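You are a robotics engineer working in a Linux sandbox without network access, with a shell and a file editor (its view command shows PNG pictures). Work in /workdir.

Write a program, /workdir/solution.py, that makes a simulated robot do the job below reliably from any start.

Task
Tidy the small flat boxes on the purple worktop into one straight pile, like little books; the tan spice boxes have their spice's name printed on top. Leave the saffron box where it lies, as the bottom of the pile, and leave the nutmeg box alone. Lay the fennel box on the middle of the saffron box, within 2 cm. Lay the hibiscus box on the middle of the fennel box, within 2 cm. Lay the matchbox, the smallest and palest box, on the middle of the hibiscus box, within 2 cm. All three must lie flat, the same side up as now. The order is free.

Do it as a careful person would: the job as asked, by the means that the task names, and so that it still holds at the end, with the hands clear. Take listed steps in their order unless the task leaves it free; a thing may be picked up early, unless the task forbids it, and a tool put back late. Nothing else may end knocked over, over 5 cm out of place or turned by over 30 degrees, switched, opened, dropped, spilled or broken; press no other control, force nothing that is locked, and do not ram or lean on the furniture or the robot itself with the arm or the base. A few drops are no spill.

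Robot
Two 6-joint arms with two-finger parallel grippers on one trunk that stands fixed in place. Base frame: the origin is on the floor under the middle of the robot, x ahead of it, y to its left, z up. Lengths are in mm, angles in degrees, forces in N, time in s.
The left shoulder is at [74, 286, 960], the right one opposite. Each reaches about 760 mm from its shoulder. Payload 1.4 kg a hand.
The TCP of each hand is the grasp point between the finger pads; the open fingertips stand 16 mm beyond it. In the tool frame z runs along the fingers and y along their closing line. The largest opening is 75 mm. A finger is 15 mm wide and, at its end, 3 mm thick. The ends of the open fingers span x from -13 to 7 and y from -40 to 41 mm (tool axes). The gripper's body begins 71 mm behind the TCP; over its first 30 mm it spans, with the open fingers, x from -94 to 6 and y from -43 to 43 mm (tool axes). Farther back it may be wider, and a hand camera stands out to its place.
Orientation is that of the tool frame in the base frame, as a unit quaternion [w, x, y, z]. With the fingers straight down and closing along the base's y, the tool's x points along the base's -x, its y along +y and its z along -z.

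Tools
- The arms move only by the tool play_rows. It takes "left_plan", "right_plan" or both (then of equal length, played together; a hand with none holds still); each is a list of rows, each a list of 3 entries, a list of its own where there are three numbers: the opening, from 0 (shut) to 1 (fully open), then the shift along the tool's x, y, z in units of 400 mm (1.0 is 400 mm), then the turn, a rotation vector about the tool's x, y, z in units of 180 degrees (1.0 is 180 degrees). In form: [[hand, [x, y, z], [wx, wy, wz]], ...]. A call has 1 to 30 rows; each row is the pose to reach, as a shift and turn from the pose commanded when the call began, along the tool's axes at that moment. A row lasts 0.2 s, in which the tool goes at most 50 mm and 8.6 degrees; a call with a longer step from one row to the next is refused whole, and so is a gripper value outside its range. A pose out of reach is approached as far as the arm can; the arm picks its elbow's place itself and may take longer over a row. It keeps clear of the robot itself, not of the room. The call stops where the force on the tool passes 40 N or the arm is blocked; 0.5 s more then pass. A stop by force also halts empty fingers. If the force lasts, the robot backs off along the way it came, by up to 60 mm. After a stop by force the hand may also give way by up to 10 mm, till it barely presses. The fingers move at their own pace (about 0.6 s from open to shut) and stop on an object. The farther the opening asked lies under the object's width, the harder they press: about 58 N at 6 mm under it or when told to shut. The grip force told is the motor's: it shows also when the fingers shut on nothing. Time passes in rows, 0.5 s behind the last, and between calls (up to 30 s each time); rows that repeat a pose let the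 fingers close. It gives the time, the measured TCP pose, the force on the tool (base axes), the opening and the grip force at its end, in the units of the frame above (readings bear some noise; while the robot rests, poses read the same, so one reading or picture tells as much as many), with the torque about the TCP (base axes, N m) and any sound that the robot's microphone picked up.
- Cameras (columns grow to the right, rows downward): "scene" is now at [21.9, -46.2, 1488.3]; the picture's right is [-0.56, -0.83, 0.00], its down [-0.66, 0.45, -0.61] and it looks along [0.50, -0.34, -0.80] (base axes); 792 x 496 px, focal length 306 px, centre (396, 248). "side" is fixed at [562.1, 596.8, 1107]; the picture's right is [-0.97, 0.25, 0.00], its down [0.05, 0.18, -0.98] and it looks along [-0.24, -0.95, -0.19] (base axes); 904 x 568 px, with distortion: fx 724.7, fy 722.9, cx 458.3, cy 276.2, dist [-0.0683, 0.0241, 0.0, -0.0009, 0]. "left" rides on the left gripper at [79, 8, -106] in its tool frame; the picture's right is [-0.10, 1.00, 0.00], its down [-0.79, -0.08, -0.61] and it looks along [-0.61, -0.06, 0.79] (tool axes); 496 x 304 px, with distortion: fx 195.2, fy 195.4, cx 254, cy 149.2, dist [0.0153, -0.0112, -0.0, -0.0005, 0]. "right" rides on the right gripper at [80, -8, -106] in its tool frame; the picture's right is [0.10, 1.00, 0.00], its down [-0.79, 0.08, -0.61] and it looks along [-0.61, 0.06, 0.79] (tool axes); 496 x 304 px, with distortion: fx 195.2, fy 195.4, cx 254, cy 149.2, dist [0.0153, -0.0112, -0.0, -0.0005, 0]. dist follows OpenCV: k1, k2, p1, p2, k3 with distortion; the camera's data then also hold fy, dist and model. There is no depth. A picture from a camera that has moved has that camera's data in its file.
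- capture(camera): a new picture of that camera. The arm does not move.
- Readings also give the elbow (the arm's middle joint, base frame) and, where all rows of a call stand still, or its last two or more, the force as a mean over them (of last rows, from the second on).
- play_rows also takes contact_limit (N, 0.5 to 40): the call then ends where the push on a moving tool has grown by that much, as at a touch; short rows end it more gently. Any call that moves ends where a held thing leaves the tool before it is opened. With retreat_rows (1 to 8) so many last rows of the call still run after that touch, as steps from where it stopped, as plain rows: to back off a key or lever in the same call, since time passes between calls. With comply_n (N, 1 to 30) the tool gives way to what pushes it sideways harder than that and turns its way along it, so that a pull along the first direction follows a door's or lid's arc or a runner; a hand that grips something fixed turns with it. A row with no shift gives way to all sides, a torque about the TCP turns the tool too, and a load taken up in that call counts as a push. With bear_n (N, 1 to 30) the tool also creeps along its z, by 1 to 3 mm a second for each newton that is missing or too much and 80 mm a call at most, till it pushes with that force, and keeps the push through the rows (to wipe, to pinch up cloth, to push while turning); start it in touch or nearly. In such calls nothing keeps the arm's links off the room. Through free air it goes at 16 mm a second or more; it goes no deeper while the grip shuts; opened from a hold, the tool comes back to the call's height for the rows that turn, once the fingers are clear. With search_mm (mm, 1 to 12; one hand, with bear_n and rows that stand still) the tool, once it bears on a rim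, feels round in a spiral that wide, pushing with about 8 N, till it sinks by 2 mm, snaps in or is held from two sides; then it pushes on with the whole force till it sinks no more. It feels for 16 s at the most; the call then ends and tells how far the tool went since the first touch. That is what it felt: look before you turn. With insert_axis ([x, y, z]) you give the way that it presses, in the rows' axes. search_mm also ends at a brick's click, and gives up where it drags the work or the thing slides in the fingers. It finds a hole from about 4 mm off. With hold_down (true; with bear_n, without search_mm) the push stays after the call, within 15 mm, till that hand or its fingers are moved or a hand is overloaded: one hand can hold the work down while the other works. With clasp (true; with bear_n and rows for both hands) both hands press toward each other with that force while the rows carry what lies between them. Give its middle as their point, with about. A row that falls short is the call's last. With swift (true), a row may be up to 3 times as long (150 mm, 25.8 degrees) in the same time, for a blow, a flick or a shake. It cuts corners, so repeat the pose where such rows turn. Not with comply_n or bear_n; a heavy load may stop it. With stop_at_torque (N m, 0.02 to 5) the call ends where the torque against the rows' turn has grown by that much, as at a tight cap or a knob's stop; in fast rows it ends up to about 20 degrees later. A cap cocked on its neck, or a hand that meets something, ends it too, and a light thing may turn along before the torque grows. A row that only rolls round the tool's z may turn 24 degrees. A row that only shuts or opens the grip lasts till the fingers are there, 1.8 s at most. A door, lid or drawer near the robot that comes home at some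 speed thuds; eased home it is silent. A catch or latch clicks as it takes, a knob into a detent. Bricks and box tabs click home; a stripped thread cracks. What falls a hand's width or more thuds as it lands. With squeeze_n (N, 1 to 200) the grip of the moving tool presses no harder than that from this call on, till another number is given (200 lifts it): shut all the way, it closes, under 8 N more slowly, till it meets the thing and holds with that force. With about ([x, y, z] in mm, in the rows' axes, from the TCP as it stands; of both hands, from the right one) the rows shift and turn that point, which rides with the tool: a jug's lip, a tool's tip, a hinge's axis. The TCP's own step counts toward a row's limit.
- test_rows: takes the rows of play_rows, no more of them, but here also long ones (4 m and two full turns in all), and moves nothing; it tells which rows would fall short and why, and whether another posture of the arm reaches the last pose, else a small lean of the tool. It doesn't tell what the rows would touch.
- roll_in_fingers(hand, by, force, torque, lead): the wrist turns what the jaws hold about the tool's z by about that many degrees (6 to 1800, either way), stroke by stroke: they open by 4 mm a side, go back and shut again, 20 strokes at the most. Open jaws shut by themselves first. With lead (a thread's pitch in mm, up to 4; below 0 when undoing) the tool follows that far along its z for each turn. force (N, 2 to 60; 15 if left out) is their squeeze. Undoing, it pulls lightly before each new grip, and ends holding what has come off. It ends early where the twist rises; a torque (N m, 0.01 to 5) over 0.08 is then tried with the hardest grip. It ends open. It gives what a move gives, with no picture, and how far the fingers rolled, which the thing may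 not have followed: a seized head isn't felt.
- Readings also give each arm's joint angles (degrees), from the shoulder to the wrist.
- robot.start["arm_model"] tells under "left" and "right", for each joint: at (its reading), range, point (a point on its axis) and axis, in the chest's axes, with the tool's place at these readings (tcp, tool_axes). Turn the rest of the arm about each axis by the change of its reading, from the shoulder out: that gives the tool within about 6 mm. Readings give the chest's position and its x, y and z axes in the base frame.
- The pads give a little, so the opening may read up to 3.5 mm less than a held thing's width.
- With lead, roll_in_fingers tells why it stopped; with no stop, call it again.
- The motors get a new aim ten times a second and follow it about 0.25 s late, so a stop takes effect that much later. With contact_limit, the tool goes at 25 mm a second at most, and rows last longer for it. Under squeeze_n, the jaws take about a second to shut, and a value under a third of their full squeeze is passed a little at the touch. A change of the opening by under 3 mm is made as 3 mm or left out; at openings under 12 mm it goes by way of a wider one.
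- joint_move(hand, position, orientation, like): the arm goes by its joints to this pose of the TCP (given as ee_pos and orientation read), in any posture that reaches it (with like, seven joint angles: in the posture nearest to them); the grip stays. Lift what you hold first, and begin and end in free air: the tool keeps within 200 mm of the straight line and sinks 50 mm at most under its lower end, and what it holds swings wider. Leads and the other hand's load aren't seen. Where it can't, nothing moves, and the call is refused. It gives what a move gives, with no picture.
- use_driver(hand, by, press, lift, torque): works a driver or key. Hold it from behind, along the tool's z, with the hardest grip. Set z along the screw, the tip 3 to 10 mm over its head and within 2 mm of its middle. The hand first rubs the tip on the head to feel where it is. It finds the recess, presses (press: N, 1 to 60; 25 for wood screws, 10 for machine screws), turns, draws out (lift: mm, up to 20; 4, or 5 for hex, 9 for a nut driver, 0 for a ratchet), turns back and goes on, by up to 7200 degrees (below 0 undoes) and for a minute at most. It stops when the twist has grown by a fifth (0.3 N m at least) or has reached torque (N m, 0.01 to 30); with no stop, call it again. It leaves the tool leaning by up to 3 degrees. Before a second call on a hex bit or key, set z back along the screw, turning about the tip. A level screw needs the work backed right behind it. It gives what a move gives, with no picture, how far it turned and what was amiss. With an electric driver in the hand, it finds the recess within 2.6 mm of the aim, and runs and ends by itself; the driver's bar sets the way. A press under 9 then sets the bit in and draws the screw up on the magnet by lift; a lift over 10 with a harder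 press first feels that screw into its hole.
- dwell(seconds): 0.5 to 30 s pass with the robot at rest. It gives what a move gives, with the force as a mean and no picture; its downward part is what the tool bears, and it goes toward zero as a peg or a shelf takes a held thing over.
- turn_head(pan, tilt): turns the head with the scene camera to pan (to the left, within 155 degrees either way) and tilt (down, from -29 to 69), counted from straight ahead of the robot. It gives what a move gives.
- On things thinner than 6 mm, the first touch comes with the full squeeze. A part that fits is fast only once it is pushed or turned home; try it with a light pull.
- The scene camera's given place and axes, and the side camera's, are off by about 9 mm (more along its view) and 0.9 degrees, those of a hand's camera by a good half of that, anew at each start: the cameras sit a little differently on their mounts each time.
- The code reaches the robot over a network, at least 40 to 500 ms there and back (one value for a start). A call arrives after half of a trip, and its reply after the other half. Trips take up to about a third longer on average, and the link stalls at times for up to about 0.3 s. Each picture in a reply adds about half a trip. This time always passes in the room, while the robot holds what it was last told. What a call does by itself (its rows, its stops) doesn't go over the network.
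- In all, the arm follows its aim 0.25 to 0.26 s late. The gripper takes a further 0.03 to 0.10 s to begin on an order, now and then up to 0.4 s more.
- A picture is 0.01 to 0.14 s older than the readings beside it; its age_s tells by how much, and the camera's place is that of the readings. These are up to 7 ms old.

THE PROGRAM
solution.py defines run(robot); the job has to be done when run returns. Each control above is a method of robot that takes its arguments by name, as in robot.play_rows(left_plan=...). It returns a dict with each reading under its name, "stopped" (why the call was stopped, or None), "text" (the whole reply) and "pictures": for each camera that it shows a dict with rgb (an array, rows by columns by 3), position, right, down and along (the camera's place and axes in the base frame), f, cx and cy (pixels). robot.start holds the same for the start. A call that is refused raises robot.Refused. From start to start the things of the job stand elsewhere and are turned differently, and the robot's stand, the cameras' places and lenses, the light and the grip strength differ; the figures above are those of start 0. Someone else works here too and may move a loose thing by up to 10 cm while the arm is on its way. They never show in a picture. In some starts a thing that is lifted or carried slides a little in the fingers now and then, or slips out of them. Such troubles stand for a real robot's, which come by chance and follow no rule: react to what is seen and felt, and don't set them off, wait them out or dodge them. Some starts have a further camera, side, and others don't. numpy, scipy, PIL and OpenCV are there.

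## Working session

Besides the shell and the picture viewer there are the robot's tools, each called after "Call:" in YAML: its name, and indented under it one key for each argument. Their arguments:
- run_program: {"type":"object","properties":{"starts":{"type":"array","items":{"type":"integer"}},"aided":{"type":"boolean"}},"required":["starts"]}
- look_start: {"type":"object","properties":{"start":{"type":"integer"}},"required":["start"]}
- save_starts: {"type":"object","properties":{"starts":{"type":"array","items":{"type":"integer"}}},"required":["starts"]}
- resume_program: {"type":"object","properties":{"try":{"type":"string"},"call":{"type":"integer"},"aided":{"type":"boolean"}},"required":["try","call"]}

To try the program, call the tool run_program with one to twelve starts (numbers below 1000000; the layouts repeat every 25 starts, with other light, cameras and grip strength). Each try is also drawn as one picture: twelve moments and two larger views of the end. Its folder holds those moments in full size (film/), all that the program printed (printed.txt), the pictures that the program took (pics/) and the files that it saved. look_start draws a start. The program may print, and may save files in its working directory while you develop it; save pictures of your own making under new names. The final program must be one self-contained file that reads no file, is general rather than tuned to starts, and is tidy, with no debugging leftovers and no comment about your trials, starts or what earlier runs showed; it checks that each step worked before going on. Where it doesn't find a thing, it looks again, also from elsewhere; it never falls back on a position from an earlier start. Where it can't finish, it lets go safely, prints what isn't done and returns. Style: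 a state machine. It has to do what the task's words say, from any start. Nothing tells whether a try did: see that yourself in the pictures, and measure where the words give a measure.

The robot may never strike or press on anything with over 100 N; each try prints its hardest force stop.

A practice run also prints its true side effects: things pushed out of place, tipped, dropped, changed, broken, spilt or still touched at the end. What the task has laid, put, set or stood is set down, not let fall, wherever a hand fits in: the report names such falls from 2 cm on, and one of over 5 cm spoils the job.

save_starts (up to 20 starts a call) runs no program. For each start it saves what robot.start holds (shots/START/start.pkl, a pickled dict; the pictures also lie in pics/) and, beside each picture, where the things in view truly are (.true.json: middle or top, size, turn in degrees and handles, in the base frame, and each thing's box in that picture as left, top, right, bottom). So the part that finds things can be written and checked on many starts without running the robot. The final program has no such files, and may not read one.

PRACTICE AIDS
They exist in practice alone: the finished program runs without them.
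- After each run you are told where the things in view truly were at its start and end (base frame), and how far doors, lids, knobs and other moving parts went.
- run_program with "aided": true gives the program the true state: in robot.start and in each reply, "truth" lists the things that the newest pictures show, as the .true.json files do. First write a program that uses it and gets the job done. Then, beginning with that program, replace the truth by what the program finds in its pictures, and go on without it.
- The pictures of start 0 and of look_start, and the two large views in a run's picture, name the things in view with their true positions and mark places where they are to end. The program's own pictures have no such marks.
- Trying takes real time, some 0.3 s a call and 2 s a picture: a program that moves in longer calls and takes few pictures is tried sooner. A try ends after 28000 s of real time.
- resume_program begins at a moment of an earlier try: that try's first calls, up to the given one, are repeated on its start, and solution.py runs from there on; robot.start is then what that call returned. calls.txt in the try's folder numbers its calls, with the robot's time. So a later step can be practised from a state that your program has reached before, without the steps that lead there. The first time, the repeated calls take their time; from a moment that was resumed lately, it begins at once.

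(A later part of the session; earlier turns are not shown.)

```bash
cd /workdir; grep -n "" runs/010_start0/trace.txt | cut -c1-230 | sed -n '60,230p'
```

```text
60:   hibiscus box [465.5  -0.2 833. ] -89.9 0.89
61:   nutmeg box [697.  -88.4 833. ] -89.0 0.7
62:== choose t=54.3
63:  overhang 2.8 offset [-0.   2.8] true [2. 4.] support moved [2.1 1.2]
64:The fennel box lies 3 mm from the middle of the saffron box.
65:  PLAN hibiscus box right cost 5.2 w 60.0 pick [465.5 -14.2 845.5] [90.1 30.   0. ] in box [14.   0.  12.5] [180.  30.   0.] -> fennel box [581.4 -59.7 865. ] -1
66:== approach t=54.3
67:     39 t63 r n26 hand [465.  -14.5 907.5] [89.2 30.  -0.5] lag [ 2.5 -1.2  6.6] [ 0.1 -0.6 -0.6] m [ 14.2 128.5] w 74.9 F [0.1, -0.2, 1.8] 
68:      find hibi pic 39 score 0.98 rim 0.88 in tool [29.4 -2.5 74.9] vs expected [ 1.8  2.1 -4.5] yaw 0.1 tilt 0.8
69:      corr [ 4.9 -5.1 -3. ] [0.1 2.8 0.1] hand [462.5 -13.3 912.4] [89.1 30.8 -0.2] mount [-5.   0.6  2. ]
70:  PLAN hibiscus box right cost 2.5 w 60.0 pick [465.5 -14.2 845.5] [90.1 30.   0. ] in box [14.   0.  12.5] [180.  30.   0.] -> fennel box [581.4 -59.7 865. ] -1
71:== grip t=62.7
72:     41 t64 r n 1 hand [463.1 -13.6 911.8] [89.2 30.7 -0.2] lag [ 2.3 -1.2  6.5] [ 0.1 -0.6 -0.6] m [ 61.9 128.5] w 74.9 F [0.6, -0.8, 1.3] 
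73:     42 t66 r n 4 hand [463.1 -13.4 878.7] [90.2 30.   0.4] lag [-0.1 -0.4  4.8] [ 0.1 -0.2 -0.5] m [ 63.  126.1] w 74.9 F [-4.9, -3.2, -0.6] 
74:     43 t67 r n 3 hand [467.4 -12.3 868.6] [90.3 30.3 -0.1] lag [1.8 1.5 7.9] [ 0.5 -0.3 -0.3] m [ 69.5 125.8] w 74.9 F [-0.2, 0.7, 1.3] 
75:      find hibi pic 43 score 0.97 rim 0.82 in tool [ 9.4  0.3 36.7] vs expected [ 1.1  1.2 -0.3] yaw -0.2 tilt 0.0
76:      corr [ 3.7 -4.  -2.7] [0.1 2.8 0.3] hand [465.7 -10.7 869.5] [90.5 30.4 -0.2] mount [-5.   0.6  2. ]
77:     45 t69 r n 5 hand [464.4 -12.8 843.9] [90.5 30.1 -0.2] lag [0.2 3.4 6.8] [ 0.5 -0.6  0.2] m [ 73.5 125.8] w 74.9 F [-1.0, -1.5, 2.3] 
78:      find hibi pic 45 score 0.96 rim 0.67 in tool [-4.3 -1.8 16.2] vs expected [ 0.4  0.1 -0.2] yaw 0.0 tilt 0.3
79:      corr [ 3.6 -3.7 -2.5] [0.4 2.7 0.3] hand [463.7 -12.1 844.8] [90.5 30.5 -0.2] mount [-5.   0.6  2. ]
80:      TRUTH hibiscus box [463.0, -3.0, 833.0] -> [461.0, -3.0, 833.0] yaw -90.0 tilt 0
81:     47 t72 r n 1 hand [463.8 -12.4 843.6] [90.6 30.4 -0. ] lag [-0.3  3.5  6.3] [ 0.6 -0.3  0.2] m [ 80.5 126. ] w 58.7 F [4.6, 2.9, 2.5] 
82:== lift t=72.0
83:     48 t73 r n 3 hand [458.6 -16.3 854. ] [90.7 29.3  1.7] lag [ -5.5  -0.4 -13.3] [-0.5  1.4  0.3] m [ 71.5 126. ] w 58.7 F [0.2, -0.4, -2.6] 
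84:     49 t75 r n 5 hand [465.1 -12.1 877.4] [90.6 30.5 -0.1] lag [-4.2 -0.1 -9.5] [-0.4  1.3  0.4] m [ 67.4 126. ] w 58.7 F [3.5, 1.1, -2.1] 
85:      find hibi pic 49 score 0.94 rim 0.82 in tool [-5.6 -0.  16.7] vs expected [-1.1 -1.8 -0.9] yaw 0.1 tilt 0.4
86:== carry t=74.8
87:     51 t80 r n20 hand [ 589.2 -156.   912.1] [ 0.1 31.6  1.1] lag [-0.9  2.2  4.4] [ 0.4 -0.3  1.1] m [ 49.6 126.3] w 58.7 F [-5.8, -0.2, -0.8] 
88:== aim t=80.1
89:      find hibi pic 51 score 0.87 rim 0.85 in tool [-5.8  0.1 17.1] vs expected [-0.4 -0.1 -0.3] yaw 0.0 tilt 0.2
90:      find fenn pic 51 score 0.97 rim 0.55 in tool [40.  90.1 51.9] vs expected [ 0.4 -5.  -0.3] yaw -1.1 tilt 0.7
91:      corr [ 4.3  1.1 -2.7] [0.7 2.1 1.4] hand [ 589.4 -151.1  912.1] [ 1.2 32.2  1.4] mount [-5.   0.6  2. ]
92:     53 t83 r n 7 hand [569.  -63.9 898. ] [-1.4 29.9  0.1] lag [-0.1 -2.   3.7] [0.2 0.  0.3] m [ 27.4 182.5] w 58.7 F [-5.9, -4.1, 0.2] 
93:== set_down t=83.3
94:      find hibi pic 53 score 0.89 rim 0.85 in tool [-6.   0.  17.2] vs expected [-0.2  0.  -0. ] yaw -0.0 tilt 0.2
95:      find fenn pic 53 score 0.59 rim 0.78 in tool [25.8  8.5 37.1] vs expected [-16.7   4.5   4.5] yaw -0.7 tilt 1.6
96:      corr [19.8 -4.  -7.1] [1.2 0.5 2.1] hand [583.9 -68.7 894. ] [-0.6 31.5  0.6] mount [-5.   0.6  2. ]
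97:     55 t86 r n 4 hand [567.  -60.9 878.1] [-0.7 29.3 -0.5] lag [-1.2 -3.  -8.7] [-0.4  0.9  0.2] m [ 28. 179.] w 58.7 F [8.0, 4.1, 0.6] 
98:     56 t87 r n 1 hand [567.5 -60.2 876.6] [-0.6 29.5 -0.2] lag [-1.1 -3.2 -6.2] [-0.2  0.7  0.3] m [ 31.7 178.9] w 58.7 F [10.4, 5.4, 1.4] 
99:     57 t88 r n 1 hand [569.  -58.1 875.9] [-0.8 30.1  0. ] lag [ 0.4 -1.5 -2.9] [0.1 0.1 0.1] m [ 32.8 178.8] w 58.7 F [11.0, 6.0, 2.2] 
100:     58 t88 r n 1 hand [568.8 -58.3 874.8] [-0.9 30.1  0.1] lag [ 1.2 -0.7 -0. ] [0.1 0.1 0. ] m [ 35.4 178.9] w 58.7 F [-2.3, -2.4, 1.4] 
101:     59 t89 r n 1 hand [571.3 -57.4 874.4] [-1.1 30.8  0.5] lag [4.6 1.1 3.6] [ 0.5 -0.7 -0.1] m [ 37.9 179. ] w 58.7 F [7.9, 4.8, 2.5] 
102:     60 t90 r n 1 hand [571.1 -57.5 873.6] [-1.  31.5  0.8] lag [7.  2.5 6.8] [ 0.8 -1.4 -0. ] m [ 42. 179.] w 58.7 F [6.5, 3.8, 2.7] 
103:     61 t91 r n 1 hand [570.7 -57.8 873.3] [-1.  32.1  1.2] lag [ 9.1  3.7 10.5] [ 1.2 -2.  -0. ] m [ 46. 179.] w 58.7 F [8.6, 5.1, 3.9] 
104:     62 t92 r n 1 hand [570.3 -58.1 873.1] [-1.  32.7  1.5] lag [10.9  4.6 14.3] [ 1.4 -2.6 -0.1] m [ 49.6 179. ] w 58.7 F [7.4, 4.2, 4.4] 
105:     63 t93 r n 4 hand [571.  -59.3 875.1] [-1.1 32.8  1.4] lag [ 0.7 -1.2  1. ] [-0.1 -0.1 -0. ] m [ 46.1 179. ] w 58.7 F [3.9, 2.9, 0.5] 
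106:== release t=93.0
107:     64 t94 r n 1 hand [570.6 -60.1 874.6] [-1.2 32.8  1.3] lag [ 0.3 -2.   0.5] [-0.2 -0.1 -0.2] m [ 46.1 179.2] w 74.9 F [0.9, -0.2, -0.5] 
108:     65 t96 r n 5 hand [570.1 -59.7 914.3] [-1.1 32.4  1.3] lag [-0.2 -1.6 -4.8] [-0.2  0.2 -0.1] m [ 29.9 179.2] w 74.9 F [-6.2, -3.3, -2.7] 
109:     66 t97 r n 2 hand [571.6 -60.1 923.7] [-1.2 32.8  1.4] lag [ 0.8 -1.6 -0.7] [-0.1  0.2 -0. ] m [ 28.8 179.1] w 74.9 F [-4.5, -1.7, -1.8] 
110:     67 t98 r n 1 hand [571.6 -60.1 923.7] [-1.1 32.8  1.5] lag [ 0.8 -1.6 -0.7] [ 0.   0.2 -0. ] m [ 28.8 179.1] w 74.9 F [-3.3, -2.5, -1.0] 
111:== survey t=97.7
112:     68 t103 r n22 hand [ 251.4 -440.1 1000.6] [-30.1   0.4   0.2] lag [ 2.2 -1.7 -0.1] [-0.  -0.3 -0. ] m [ 16.5 179.2] w 74.9 F [2.6, -0.9, 1.4] 
113:   fennel box [581.4 -59.7 849. ] -1.0 False
114:   matchbox [ 451.2 -161.3  832. ] -14.7 0.92
115:   saffron box [581.4 -62.4 833. ] -2.5 False
116:   hibiscus box [568.7 -59.2 865. ] 177.7 0.82
117:   nutmeg box [696.7 -88.5 833. ] -88.6 0.72
118:== choose t=103.8
119:  overhang 2.7 offset [-14.3   0.6] true [-14.   0.] support moved [ 1.6 -0.2]
120:The hibiscus box lies 14 mm from the middle of the fennel box.
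121:The hibiscus box is laid anew.
122:  PLAN hibiscus box right cost 8.6 w 60.0 pick [560.7 -58.9 877.5] [-2.3 30.   0. ] in box [ 8.   0.  12.5] [180.  30.   0.] -> SPOT [ 580. -180.  833.] 0
123:== approach t=103.8
124:     71 t110 r n22 hand [558.4 -58.  937.4] [-2.1 30.   0.6] lag [-0.1 -0.8  4.7] [ 0.6 -0.3  0.2] m [ 17.1 175. ] w 74.9 F [-2.3, -2.1, -0.5] 
125:      find hibi pic 71 score 0.98 rim 0.69 in tool [13.5  1.  77.3] vs expected [-16.3  -2.7  -1.1] yaw 1.2 tilt 2.3
126:      corr [ 5.9 -4.  -5.2] [-0.   2.4  0.9] hand [544.3 -57.9 939.5] [-3.3 28.1 -0.7] mount [-4.7 -0.3  1.4]
127:  PLAN hibiscus box right cost 6.5 w 60.0 pick [560.7 -58.9 877.5] [-2.3 30.   0. ] in box [ 8.   0.  12.5] [180.  30.   0.] -> SPOT [ 580. -180.  833.] 0
128:== grip t=110.5
129:     73 t112 r n 1 hand [544.4 -57.9 939.2] [-3.2 28.2 -0.7] lag [-0.2 -0.7  4.6] [ 0.6 -0.3  0.2] m [ 18.3 175. ] w 74.9 F [-2.9, -2.0, 0.0] 
130:     74 t114 r n 4 hand [559.4 -56.7 908.7] [-2.5 30.  -0.4] lag [-1.5  1.6  0.9] [ 0.2 -0.3  0. ] m [ 19.5 175.6] w 74.9 F [3.9, 3.5, 2.0] 
131:     75 t115 r n 3 hand [562.2 -58.5 901.6] [-2.8 30.2 -0. ] lag [-0.  2.  5.] [ 0.2 -0.5 -0.4] m [ 26.9 179.2] w 74.9 F [1.8, 1.0, 2.0] 
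132:      find hibi pic 75 score 0.95 rim 0.62 in tool [11.4 -2.5 35.8] vs expected [-1.1  2.4  0.4] yaw -0.3 tilt 0.2
133:      corr [ 4.8 -1.5 -5.5] [-0.1  2.3  1.2] hand [560.7 -56.2 901.6] [-2.5 30.3 -0.2] mount [-4.7 -0.3  1.4]
134:     77 t116 r n 1 hand [562.  -59.1 895.8] [-2.1 30.  -0.2] lag [0.8 1.6 3.6] [-0.1 -0.4 -0.2] m [ 32.9 180.5] w 74.9 F [0.5, 0.7, 1.5] 
135:      find hibi pic 77 score 0.95 rim 0.62 in tool [ 9.4  0.6 30.5] vs expected [ 0.  -0.1  0. ] yaw 0.0 tilt 0.1
136:      corr [ 4.9 -1.6 -5.6] [-0.3  2.3  1.2] hand [561.6 -59.4 896.1] [-2.2 30.  -0.4] mount [-4.7 -0.3  1.4]
137:     79 t118 r n 4 hand [561.  -59.  877.1] [-2.1 29.8 -0.1] lag [0.6 1.4 3.6] [-0.3 -0.2 -0. ] m [ 34. 180.] w 74.9 F [5.7, 3.7, 1.8] 
138:      find hibi pic 79 score 0.92 rim 0.59 in tool [-1.7  0.4 15.3] vs expected [-1.2 -0.4 -0. ] yaw 0.1 tilt 0.2
139:      corr [ 3.7 -1.9 -5.5] [-0.4  2.4  1.1] hand [559.7 -59.2 877.5] [-2.2 29.6 -0.3] mount [-4.7 -0.3  1.4]
140:     81 t121 r n 1 hand [558.3 -58.8 871.8] [-1.9 29.2 -0.1] lag [-0.9  1.9 -1.8] [-0.1  0.4  0.3] m [ 40.4 180. ] w 59.1 F [-0.8, 0.5, 0.7] 
141:== lift t=120.8
142:      TRUTH fennel box [579.0, -63.0, 849.0] -> [579.0, -63.0, 876.0] yaw -1.0 tilt 0
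143:     82 t122 r n 3 hand [557.4 -58.3 898.7] [-1.7 29.1 -0.3] lag [-1.8  2.4 -4.9] [-0.3  0.5  0.5] m [ 30.2 180. ] w 59.1 F [1.4, 0.6, -2.0] 
144:      find hibi pic 82 score 0.86 rim 0.64 in tool [-6.   0.1 11.7] vs expected [-0.5 -0.1 -0.5] yaw 0.1 tilt 0.4
145:== carry t=121.9
146:      TRUTH fennel box [579.0, -63.0, 875.0] -> [591.0, -183.0, 850.0] yaw 1.0 tilt 1
147:     84 t125 r n10 hand [ 570.9 -181.2  871.3] [-0.3 29.6  0.2] lag [0.2 0.1 1.5] [-0.3  0.  -0.4] m [ 31.7 180.8] w 59.1 F [3.5, 1.2, 1.0] 
148:== set_down t=125.1
149:      find hibi pic 84 score 0.86 rim 0.70 in tool [-6.8  0.1 12.4] vs expected [-1.  -0.  -0.3] yaw -0.0 tilt 0.2
150:      TRUTH fennel box [591.0, -183.0, 850.0] -> [588.0, -182.0, 838.0] yaw 1.0 tilt 1
151:     86 t127 r n 4 hand [ 567.9 -179.7  858.3] [ 0.2 29.4  0.4] lag [-0.2  0.1  5.2] [ 0.  -0.3 -0.5] m [ 80.2 208.6] w 59.1 F [-0.7, 0.2, 2.3] 
152:      TRUTH fennel box [588.0, -182.0, 838.0] -> [587.0, -182.0, 834.0] yaw 1.0 tilt 1
153:     87 t128 r n 2 hand [ 567.4 -180.3  854.1] [ 0.5 29.   0.4] lag [-0.9 -0.1  8.7] [ 0.3 -0.3 -0.4] m [ 84.6 209.5] w 59.1 F [0.5, 0.4, 2.6] 
154:      TRUTH fennel box [587.0, -182.0, 834.0] -> [593.0, -181.0, 834.0] yaw 2.0 tilt 1
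155:     88 t129 r n 2 hand [ 572.5 -179.9  853.5] [ 0.7 30.5  0.3] lag [ 3.7  0.2 18.1] [ 0.3 -1.7 -0.2] m [ 85.8 209.7] w 59.1 F [-0.6, 0.4, 4.5] 
156:      TRUTH fennel box [593.0, -181.0, 834.0] -> [599.0, -181.0, 833.0] yaw 1.0 tilt 0
157:     89 t130 r n 3 hand [ 578.  -178.6  852.3] [ 0.7 32.1  0.3] lag [12.2  1.7 26.9] [ 0.3 -3.4 -0.2] m [ 88.2 209.6] w 59.1 F [-1.5, -0.3, 7.4] 
158:     90 t132 r n 6 hand [ 577.7 -179.1  854.6] [ 0.7 32.1  0.2] lag [-0.3 -0.5  1.3] [-0.1  0.  -0. ] m [ 87.3 209.6] w 59.1 F [3.0, 0.4, -0.3] 
159:SET_DOWN: the hibiscus box meets nothing where it should come to rest
160:== recover t=132.0
161:     91 t133 r n 1 hand [ 577.7 -179.3  854.3] [ 0.7 32.1  0.2] lag [-0.3 -0.7  1. ] [-0.1  0.  -0. ] m [ 87.3 209.8] w 59.1 F [-0.2, 0.3, -0.3] 
162:      TRUTH fennel box [599.0, -182.0, 833.0] -> [594.0, -183.0, 836.0] yaw 1.0 tilt 1
163:      TRUTH hibiscus box [584.0, -182.0, 849.0] -> [581.0, -183.0, 853.0] yaw -180.0 tilt 1
164:     92 t134 r n 2 hand [ 574.4 -180.7  858.4] [ 0.7 30.9 -0.2] lag [-3.6 -2.1 -9.9] [-0.5  1.2 -0. ] m [ 82.8 209.8] w 59.1 F [-2.0, -0.1, -2.4] 
165:      TRUTH fennel box [594.0, -183.0, 836.0] -> [598.0, -181.0, 843.0] yaw 1.0 tilt 1
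166:      TRUTH hibiscus box [581.0, -183.0, 853.0] -> [584.0, -182.0, 859.0] yaw -180.0 tilt 1
167:     93 t135 r n 3 hand [ 577.2 -178.8  865.1] [ 0.8 31.4  0.2] lag [ -4.1  -1.6 -14.1] [-0.5  1.9  0.1] m [ 81.2 209.7] w 59.1 F [-0.5, 0.1, -3.4] 
168:== carry t=134.9
169:      TRUTH fennel box [598.0, -181.0, 843.0] -> [581.0, -65.0, 891.0] yaw -1.0 tilt 2
170:     94 t138 r n10 hand [559.2 -59.6 913.4] [-1.9 30.7  0.9] lag [-1.7 -2.3  1.7] [0.2 0.2 0.2] m [ 30.6 179.8] w 59.1 F [-12.0, -6.7, -2.7] 
171:== set_down t=137.6
172:      find hibi pic 94 score 0.82 rim 0.84 in tool [-6.7  0.1 12.5] vs expected [-0.  -0.  -0.1] yaw 0.4 tilt 3.9
173:      TRUTH fennel box [581.0, -65.0, 891.0] -> [579.0, -66.0, 850.0] yaw -2.0 tilt 1
174:     96 t140 r n 6 hand [556.9 -59.3 874.2] [-2.4 31.7 -0.2] lag [-1.8 -2.9 -9.7] [-0.4  1.5  0. ] m [ 31.9 179.3] w 59.1 F [7.0, 4.4, 0.2] 
175:     97 t141 r n 1 hand [557.7 -58.  872.9] [-2.4 32.2  0.1] lag [-0.6 -1.9 -7. ] [-0.1  1.  -0. ] m [ 50.6 179.2] w 59.1 F [6.5, 3.6, 0.3] 
176:     98 t142 r n 1 hand [558.4 -57.6 872.1] [-2.4 32.7  0.3] lag [ 1.  -0.9 -3.8] [0.1 0.4 0.1] m [ 52.9 179.2] w 59.1 F [6.8, 3.1, 1.4] 
177:     99 t142 r n 1 hand [558.3 -57.6 872. ] [-2.4 33.1  0.6] lag [2.4 0.  0.1] [0.3 0.  0. ] m [ 55.7 179.3] w 59.1 F [8.9, 5.0, 1.8] 
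178:    100 t143 r n 1 hand [558.  -58.  871.9] [-2.4 33.6  1. ] lag [3.4 0.5 4. ] [ 0.7 -0.5  0. ] m [ 58.5 179.3] w 59.1 F [7.9, 4.2, 3.6] 
179:    101 t144 r n 1 hand [558.1 -58.  871.7] [-2.5 34.2  1.1] lag [4.7 1.1 7.8] [ 0.8 -1.1 -0.1] m [ 61.  179.3] w 59.1 F [7.5, 5.2, 2.8] 
180:    102 t145 r n 1 hand [558.  -58.2 871.4] [-2.6 34.5  1.2] lag [ 5.8  1.5 11.5] [ 0.8 -1.4 -0.2] m [ 63.4 179.2] w 59.1 F [5.4, 3.7, 5.0] 
181:    103 t146 r n 3 hand [558.4 -58.5 872.2] [-2.6 34.6  1.2] lag [ 0.4 -0.3 -0.2] [-0.  -0.1 -0. ] m [ 61.  179.2] w 59.1 F [-0.5, -1.3, -0.3] 
182:== release t=145.8
183:    104 t147 r n 1 hand [558.4 -58.6 872.2] [-2.6 34.6  1.2] lag [ 0.4 -0.4 -0.2] [-0.  -0.1 -0. ] m [ 61.  179.2] w 74.9 F [-1.7, -0.9, 0.0] 
184:    105 t148 r n 5 hand [557.3 -60.4 904.8] [-2.7 33.6  0.6] lag [ -0.7  -2.2 -12.6] [-0.5  1.  -0.1] m [ 45.3 179.2] w 74.9 F [-1.8, -0.9, -4.4] 
185:    106 t150 r n 3 hand [560.2 -57.7 921.3] [-2.5 34.9  1.4] lag [ 1.1 -1.3 -8.5] [-0.3  0.7  0. ] m [ 43.7 179.1] w 74.9 F [-0.7, -1.8, -1.2] 
186:    107 t150 r n 1 hand [560.3 -57.9 921.5] [-2.5 34.9  1.4] lag [ 1.2 -1.5 -8.3] [-0.3  0.7  0. ] m [ 43.7 179.1] w 74.9 F [3.1, 1.6, -0.7] 
187:== survey t=150.4
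188:    108 t155 r n22 hand [ 250.6 -438.7 1005.7] [-29.7   0.7   0.3] lag [ 1.8 -0.2 -2.6] [-0.4 -0.   0.3] m [ 15.3 179.1] w 74.9 F [3.0, -0.5, 2.1] 
189:   fennel box [583.  -59.9 849. ] -1.0 False
190:   matchbox [ 451.2 -161.2  832. ] -14.7 0.92
191:   saffron box [583.  -62.7 833. ] -2.5 False
192:   hibiscus box [571.4 -60.7 865. ] 177.5 0.8
193:   nutmeg box [696.5 -88.5 833. ] -88.4 0.73
194:== choose t=156.4
195:  overhang 2.7 offset [-10.7   0.5] true [-15.   0.] support moved [-0.8 -1.4]
196:The hibiscus box lies 11 mm from the middle of the fennel box.
197:  PLAN matchbox right cost 3.7 w 36.0 pick [ 439.6 -158.2  845.5] [-14.7  30.    0. ] in box [-12.    0.   13.5] [-0. 30.  0.] -> hibiscus box [571.4 -60.7 880. ] 177
198:== approach t=156.4
199:    111 t163 r n16 hand [ 437.8 -158.   909. ] [-14.9  30.1   0.9] lag [-0.  -0.1  5.8] [ 0.4 -0.4  0.1] m [ 16.6 161.3] w 74.9 F [3.6, 1.1, 2.0] 
200:      find matc pic 111 score 0.97 rim 1.00 in tool [27.1 -0.7 75. ] vs expected [-0.1 -0.7 -1.4] yaw 0.5 tilt 0.6
201:      corr [ 4.1 -2.  -4.1] [0.2 2.5 0.6] hand [ 437.6 -158.6  910.5] [-15.5  29.8   1.3] mount [-4.7 -0.3  1.4]
202:  PLAN matchbox right cost 2.1 w 36.0 pick [ 439.6 -158.2  845.5] [-14.7  30.    0. ] in box [-12.    0.   13.5] [-0. 30.  0.] -> hibiscus box [571.4 -60.7 880. ] 177
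203:== grip t=162.7
204:    113 t166 r n 1 hand [ 439.  -157.8  909.6] [-15.4  30.    1.5] lag [0.8 0.2 5. ] [ 0.4 -0.5  0.1] m [112.5 161.3] w 51.2 F [-0.4, 0.2, 0.8] 
205:    114 t167 r n 3 hand [ 439.7 -158.4  881.1] [-15.   30.    0.3] lag [ 0.8 -0.   5.6] [ 0.7 -0.6 -0.2] m [115.2 161.7] w 51.2 F [0.4, 1.0, 1.7] 
206:    115 t169 r n 4 hand [ 440.8 -157.1  863.8] [-14.7  30.1  -0. ] lag [2.  1.  5.9] [ 0.6 -0.7 -0.2] m [124.2 163. ] w 51.2 F [-0.8, 0.6, 2.7] 
207:      find matc pic 115 score 0.95 rim 0.99 in tool [ 6.3 -0.2 34.3] vs expected [ 0.1  0.7 -0.6] yaw -0.1 tilt 0.3
208:      corr [ 3.9 -2.9 -3.4] [0.5 2.7 0.7] hand [ 440.  -158.2  864.9] [-14.7  29.7   0.2] mount [-4.7 -0.3  1.4]
209:    117 t170 r n 4 hand [ 439.6 -158.6  845.3] [-14.4  29.8   0.2] lag [1.4 0.4 6.1] [ 0.8 -0.4  0.1] m [131.7 163.2] w 51.2 F [0.2, 0.0, 2.3] 
210:      find matc pic 117 score 0.94 rim 1.00 in tool [-3.7  0.6 17.7] vs expected [-0.4 -0.1  0.1] yaw -0.2 tilt 0.0
211:      corr [ 4.2 -2.9 -3.5] [0.5 2.7 0.9] hand [ 439.4 -158.8  845.5] [-14.3  29.8   0.1] mount [-4.7 -0.3  1.4]
212:      TRUTH matchbox [448.0, -164.0, 832.0] -> [448.0, -166.0, 832.0] yaw -15.0 tilt 0
213:    119 t173 r n 1 hand [ 440.1 -159.7  843.3] [-14.4  29.8  -0.1] lag [ 1.6 -0.7  4.2] [ 0.6 -0.3 -0.1] m [139.1 163.2] w 35.6 F [-1.6, -0.9, 0.6] 
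214:== lift t=172.6
215:    120 t174 r n 3 hand [ 434.5 -161.6  862.1] [-14.2  28.7  -1.1] lag [-4.  -2.6 -7. ] [-0.1  1.  -0. ] m [126.1 163.2] w 35.6 F [1.4, -0.6, -4.2] 
216:    121 t175 r n 3 hand [ 441.2 -158.8  874.1] [-14.3  29.8  -0.4] lag [-2.9 -1.7 -6.2] [-0.4  1.1  0.1] m [125.  163.2] w 35.6 F [-3.7, -2.6, -2.6] 
217:      find matc pic 121 score 0.92 rim 0.96 in tool [-4.9  0.1 16.1] vs expected [ 1.1 -1.2 -0.3] yaw 0.6 tilt 0.3
218:== carry t=175.0
219:    123 t178 r n11 hand [ 574.5 -135.7  922.6] [-3.1 31.1  0.4] lag [-2.1  1.5  3.1] [-0.  -0.6 -0.3] m [ 45.6 163.2] w 35.6 F [-5.8, -1.7, -0.8] 
220:== aim t=178.1
221:      find matc pic 123 score 0.83 rim 0.99 in tool [-5.2  0.1 16.7] vs expected [ 0.6  0.1 -0.4] yaw 0.1 tilt 0.1
222:      find hibi pic 123 score 0.97 rim 0.56 in tool [36.1 70.5 44.4] vs expected [1.3 3.9 1.8] yaw -0.4 tilt 0.6
223:      corr [ 5.8  1.2 -5. ] [0.2 2.2 1.3] hand [ 575.6 -131.7  921.5] [-2.8 31.5  0.1] mount [-4.7 -0.3  1.4]
224:    125 t181 r n 5 hand [561.  -60.6 914.7] [-2.4 29.5  0.5] lag [-0.4  1.1  4.3] [ 0.5 -0.5  0.1] m [ 25.3 179.6] w 35.6 F [-9.4, -6.8, -3.5] 
225:== set_down t=180.6
226:      find matc pic 125 score 0.80 rim 0.99 in tool [-5.2  0.1 16.6] vs expected [0.  0.  0.1] yaw -0.2 tilt 0.1
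227:      find hibi pic 125 score 0.97 rim 0.86 in tool [15.5  5.2 48.6] vs expected [ 0.8 -5.1  0.6] yaw 0.4 tilt 0.4
228:      corr [ 6.5 -3.6 -5.5] [-0.1  2.4  0.9] hand [560.9 -65.5 914.9] [-2.9 29.2  0.1] mount [-4.7 -0.3  1.4]
229:    127 t182 r n 3 hand [559.8 -60.5 907.5] [-2.7 29.2 -0.1] lag [-0.1  0.7  6.7] [ 0.6 -0.2  0.1] m [ 26. 179.] w 35.6 F [0.7, 0.2, 2.1] 
230:    128 t183 r n 2 hand [558.6 -60.9 899.1] [-2.6 29.  -0.4] lag [-0.2  0.1  3.8] [0.4 0.3 0.1] m [ 29.9 178.9] w 35.6 F [0.6, -0.7, 1.7] 
```

View /workdir/runs/010_start0/film.png

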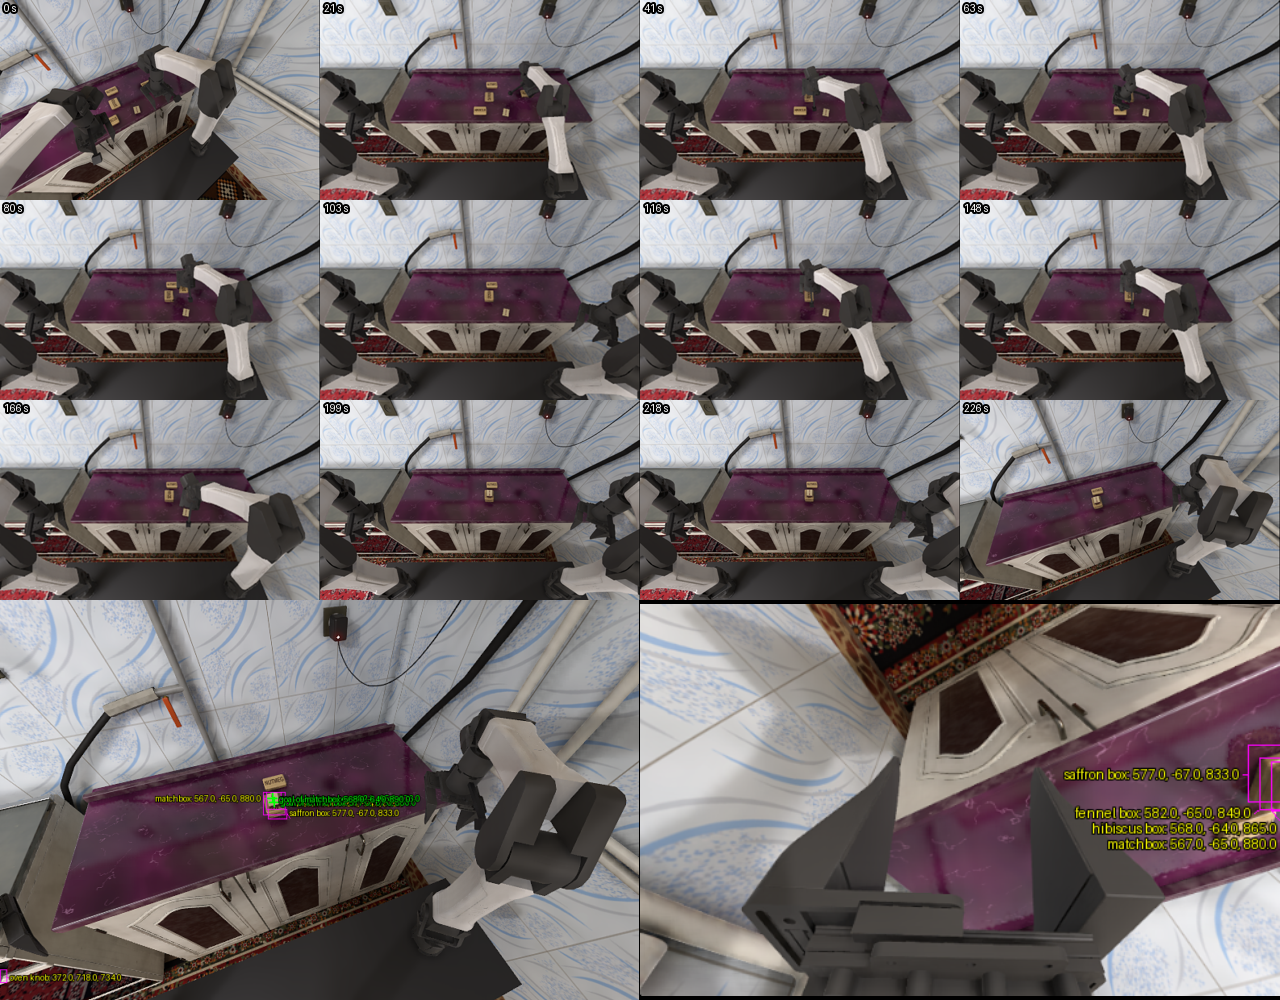

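```bash
cd /workdir; grep -n "" runs/010_start0/trace.txt | cut -c1-230 | sed -n '230,300p'
```

```text
230:    128 t183 r n 2 hand [558.6 -60.9 899.1] [-2.6 29.  -0.4] lag [-0.2  0.1  3.8] [0.4 0.3 0.1] m [ 29.9 178.9] w 35.6 F [0.6, -0.7, 1.7] 
231:    129 t184 r n 2 hand [559.2 -60.4 892.8] [-2.6 29.  -0.4] lag [0.3 0.1 4.7] [0.4 0.3 0.1] m [ 32.8 178.8] w 35.6 F [2.0, 1.5, 1.1] 
232:    130 t185 r n 1 hand [560.7 -59.5 891.1] [-2.7 30.  -0.2] lag [2.1 0.9 7. ] [ 0.5 -0.8  0.1] m [ 35.4 178.7] w 35.6 F [10.1, 5.2, 4.1] 
233:    131 t186 r n 1 hand [561.  -59.8 890.4] [-2.8 30.4 -0.1] lag [ 3.7  1.1 10.3] [ 0.6 -1.1 -0. ] m [ 38.1 178.7] w 35.6 F [5.4, 4.0, 4.8] 
234:    132 t187 r n 1 hand [560.6 -59.4 890.3] [-2.7 31.   0.2] lag [ 4.9  1.8 14.2] [ 0.8 -1.7  0.1] m [ 40.8 178.6] w 35.6 F [6.8, 3.2, 5.7] 
235:    133 t188 r n 4 hand [560.3 -60.3 892.8] [-2.8 31.   0.1] lag [-0.3 -0.9  1.5] [-0.1  0.  -0.1] m [ 39.  178.6] w 35.6 F [-0.5, -1.2, -0.3] 
236:== release t=188.1
237:      TRUTH matchbox [567.0, -65.0, 882.0] -> [567.0, -65.0, 880.0] yaw -3.0 tilt 0
238:    134 t189 r n 1 hand [560.7 -60.  894.1] [-2.8 31.1  0.2] lag [ 0.1 -0.6  2.8] [ 0.  -0.1 -0.1] m [ 39.  178.9] w 50.5 F [-5.0, -3.5, -1.1] 
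239:    135 t191 r n 5 hand [562.4 -59.5 939.2] [-2.9 31.5  0.4] lag [ 1.8 -0.1  2.9] [ 0.2 -0.5 -0.2] m [ 21.7 178.9] w 50.5 F [-6.1, -3.8, -2.4] 
240:    136 t193 r n 1 hand [562.9 -60.9 939.4] [-3.  31.5  0.3] lag [ 2.3 -1.5  3.1] [ 0.1 -0.5 -0.3] m [ 21.7 178.9] w 74.6 F [-0.3, 0.6, 0.3] 
241:== survey t=192.9
242:    137 t198 r n22 hand [ 250.3 -441.1  996.3] [-29.6  -0.2  -0.5] lag [ 2.6 -2.6 -0.6] [-0.3 -0.   0.1] m [ 19.6 179.2] w 74.6 F [2.3, -2.3, 1.4] 
243:   fennel box [582.1 -61.2 849. ] -1.0 False
244:   matchbox [612.2 -67.  832. ] -2.6 0.89
245:   saffron box [582.1 -64.  833. ] -2.5 False
246:   hibiscus box [661.4 -85.4 865. ] -88.5 0.75
247:   nutmeg box [696.5 -88.5 833. ] -88.4 False
248:== choose t=201.1
249:  overhang 23.2 offset [ 54.3 -22.7] true [-14.   1.] support moved [25.  -1.4]
250:The hibiscus box lies 59 mm from the middle of the fennel box.
251:The hibiscus box is laid anew.
252:  PLAN hibiscus box right cost 201.7 w 60.0 pick [ 659.2 -116.9  879.9] [-103.5  -30.     4. ] in box [31.5 -3.  14.9] [-15. -30.   4.] -> SPOT [ 550. -180.  833.] 90
253:== approach t=201.1
254:    142 t208 r n22 hand [ 647.3 -117.1  938. ] [-103.7  -32.     7.9] lag [ 2.6 -1.2  2.4] [ 0.1 -0.4  0.1] m [4.3 6.6] w 74.6 F [4.9, 0.0, 1.2] 
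255:      find hibi pic 142 NONE r=55
256:APPROACH: the hibiscus box is not where it was seen
257:== recover t=207.9
258:    144 t210 r n 1 hand [ 647.2 -117.   937.8] [-103.7  -32.     7.9] lag [ 2.5 -1.1  2.2] [ 0.1 -0.4  0.1] m [5.5 6.6] w 74.6 F [3.7, 0.3, 1.0] 
259:    145 t210 r n 1 hand [ 646.2 -117.4  935.5] [-103.6  -31.8    7.6] lag [ 2.2 -1.4 -5.1] [0.1 0.3 0.2] m [5.5 6.6] w 74.6 F [7.4, 0.0, 0.8] 
260:    146 t211 r n 2 hand [ 645.7 -117.2  949.2] [-103.8  -32.1    8.4] lag [ 1.5 -1.5  1.3] [-0.   0.   0.1] m [5.3 6.3] w 74.6 F [-7.2, -1.3, -0.3] 
261:    147 t212 r n 1 hand [ 645.7 -117.2  949.3] [-103.6  -32.2    8.5] lag [ 1.5 -1.5  1.4] [ 0.1 -0.   0.3] m [5.3 6.3] w 74.6 F [-5.0, -1.7, -1.0] 
262:== survey t=212.2
263:    148 t217 r n22 hand [ 250.  -437.7  998. ] [-30.6  -0.3   0.3] lag [ 1.5  0.8 -0.6] [ 0.5  0.1 -0.3] m [4.4 7.5] w 74.6 F [4.6, -2.5, 3.0] 
264:   fennel box [607.1 -62.7 849. ] -1.0 False
265:   matchbox [612.3 -67.1 832. ] -2.6 0.91
266:   saffron box [607.1 -65.4 833. ] -2.5 False
267:   hibiscus box [661.4 -85.4 865. ] -88.5 False
268:   nutmeg box [646.5 -81.9 881. ] -88.4 0.82
269:== choose t=225.7
270:Traceback (most recent call last):
271:  File "solution.py", line 1319, in run
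272:    job.run()
273:    ~~~~~~~^^
274:  File "solution.py", line 938, in run
275:    state = getattr(self, state.name.lower())()
276:  File "solution.py", line 1304, in g
277:    out = f(self)
278:  File "solution.py", line 1069, in choose
279:    self.replan()
280:    ~~~~~~~~~~~^^
281:  File "solution.py", line 1282, in replan
282:    _replan(self)
283:    ~~~~~~~^^^^^^
284:  File "solution.py", line 974, in replan
285:    self.overview.worktop, detour_cost=4 * (1 + self.detours[name]) ** 2)
286:                                                ~~~~~~~~~~~~^^^^^^
287:KeyError: 'nutmeg box'
288:
```

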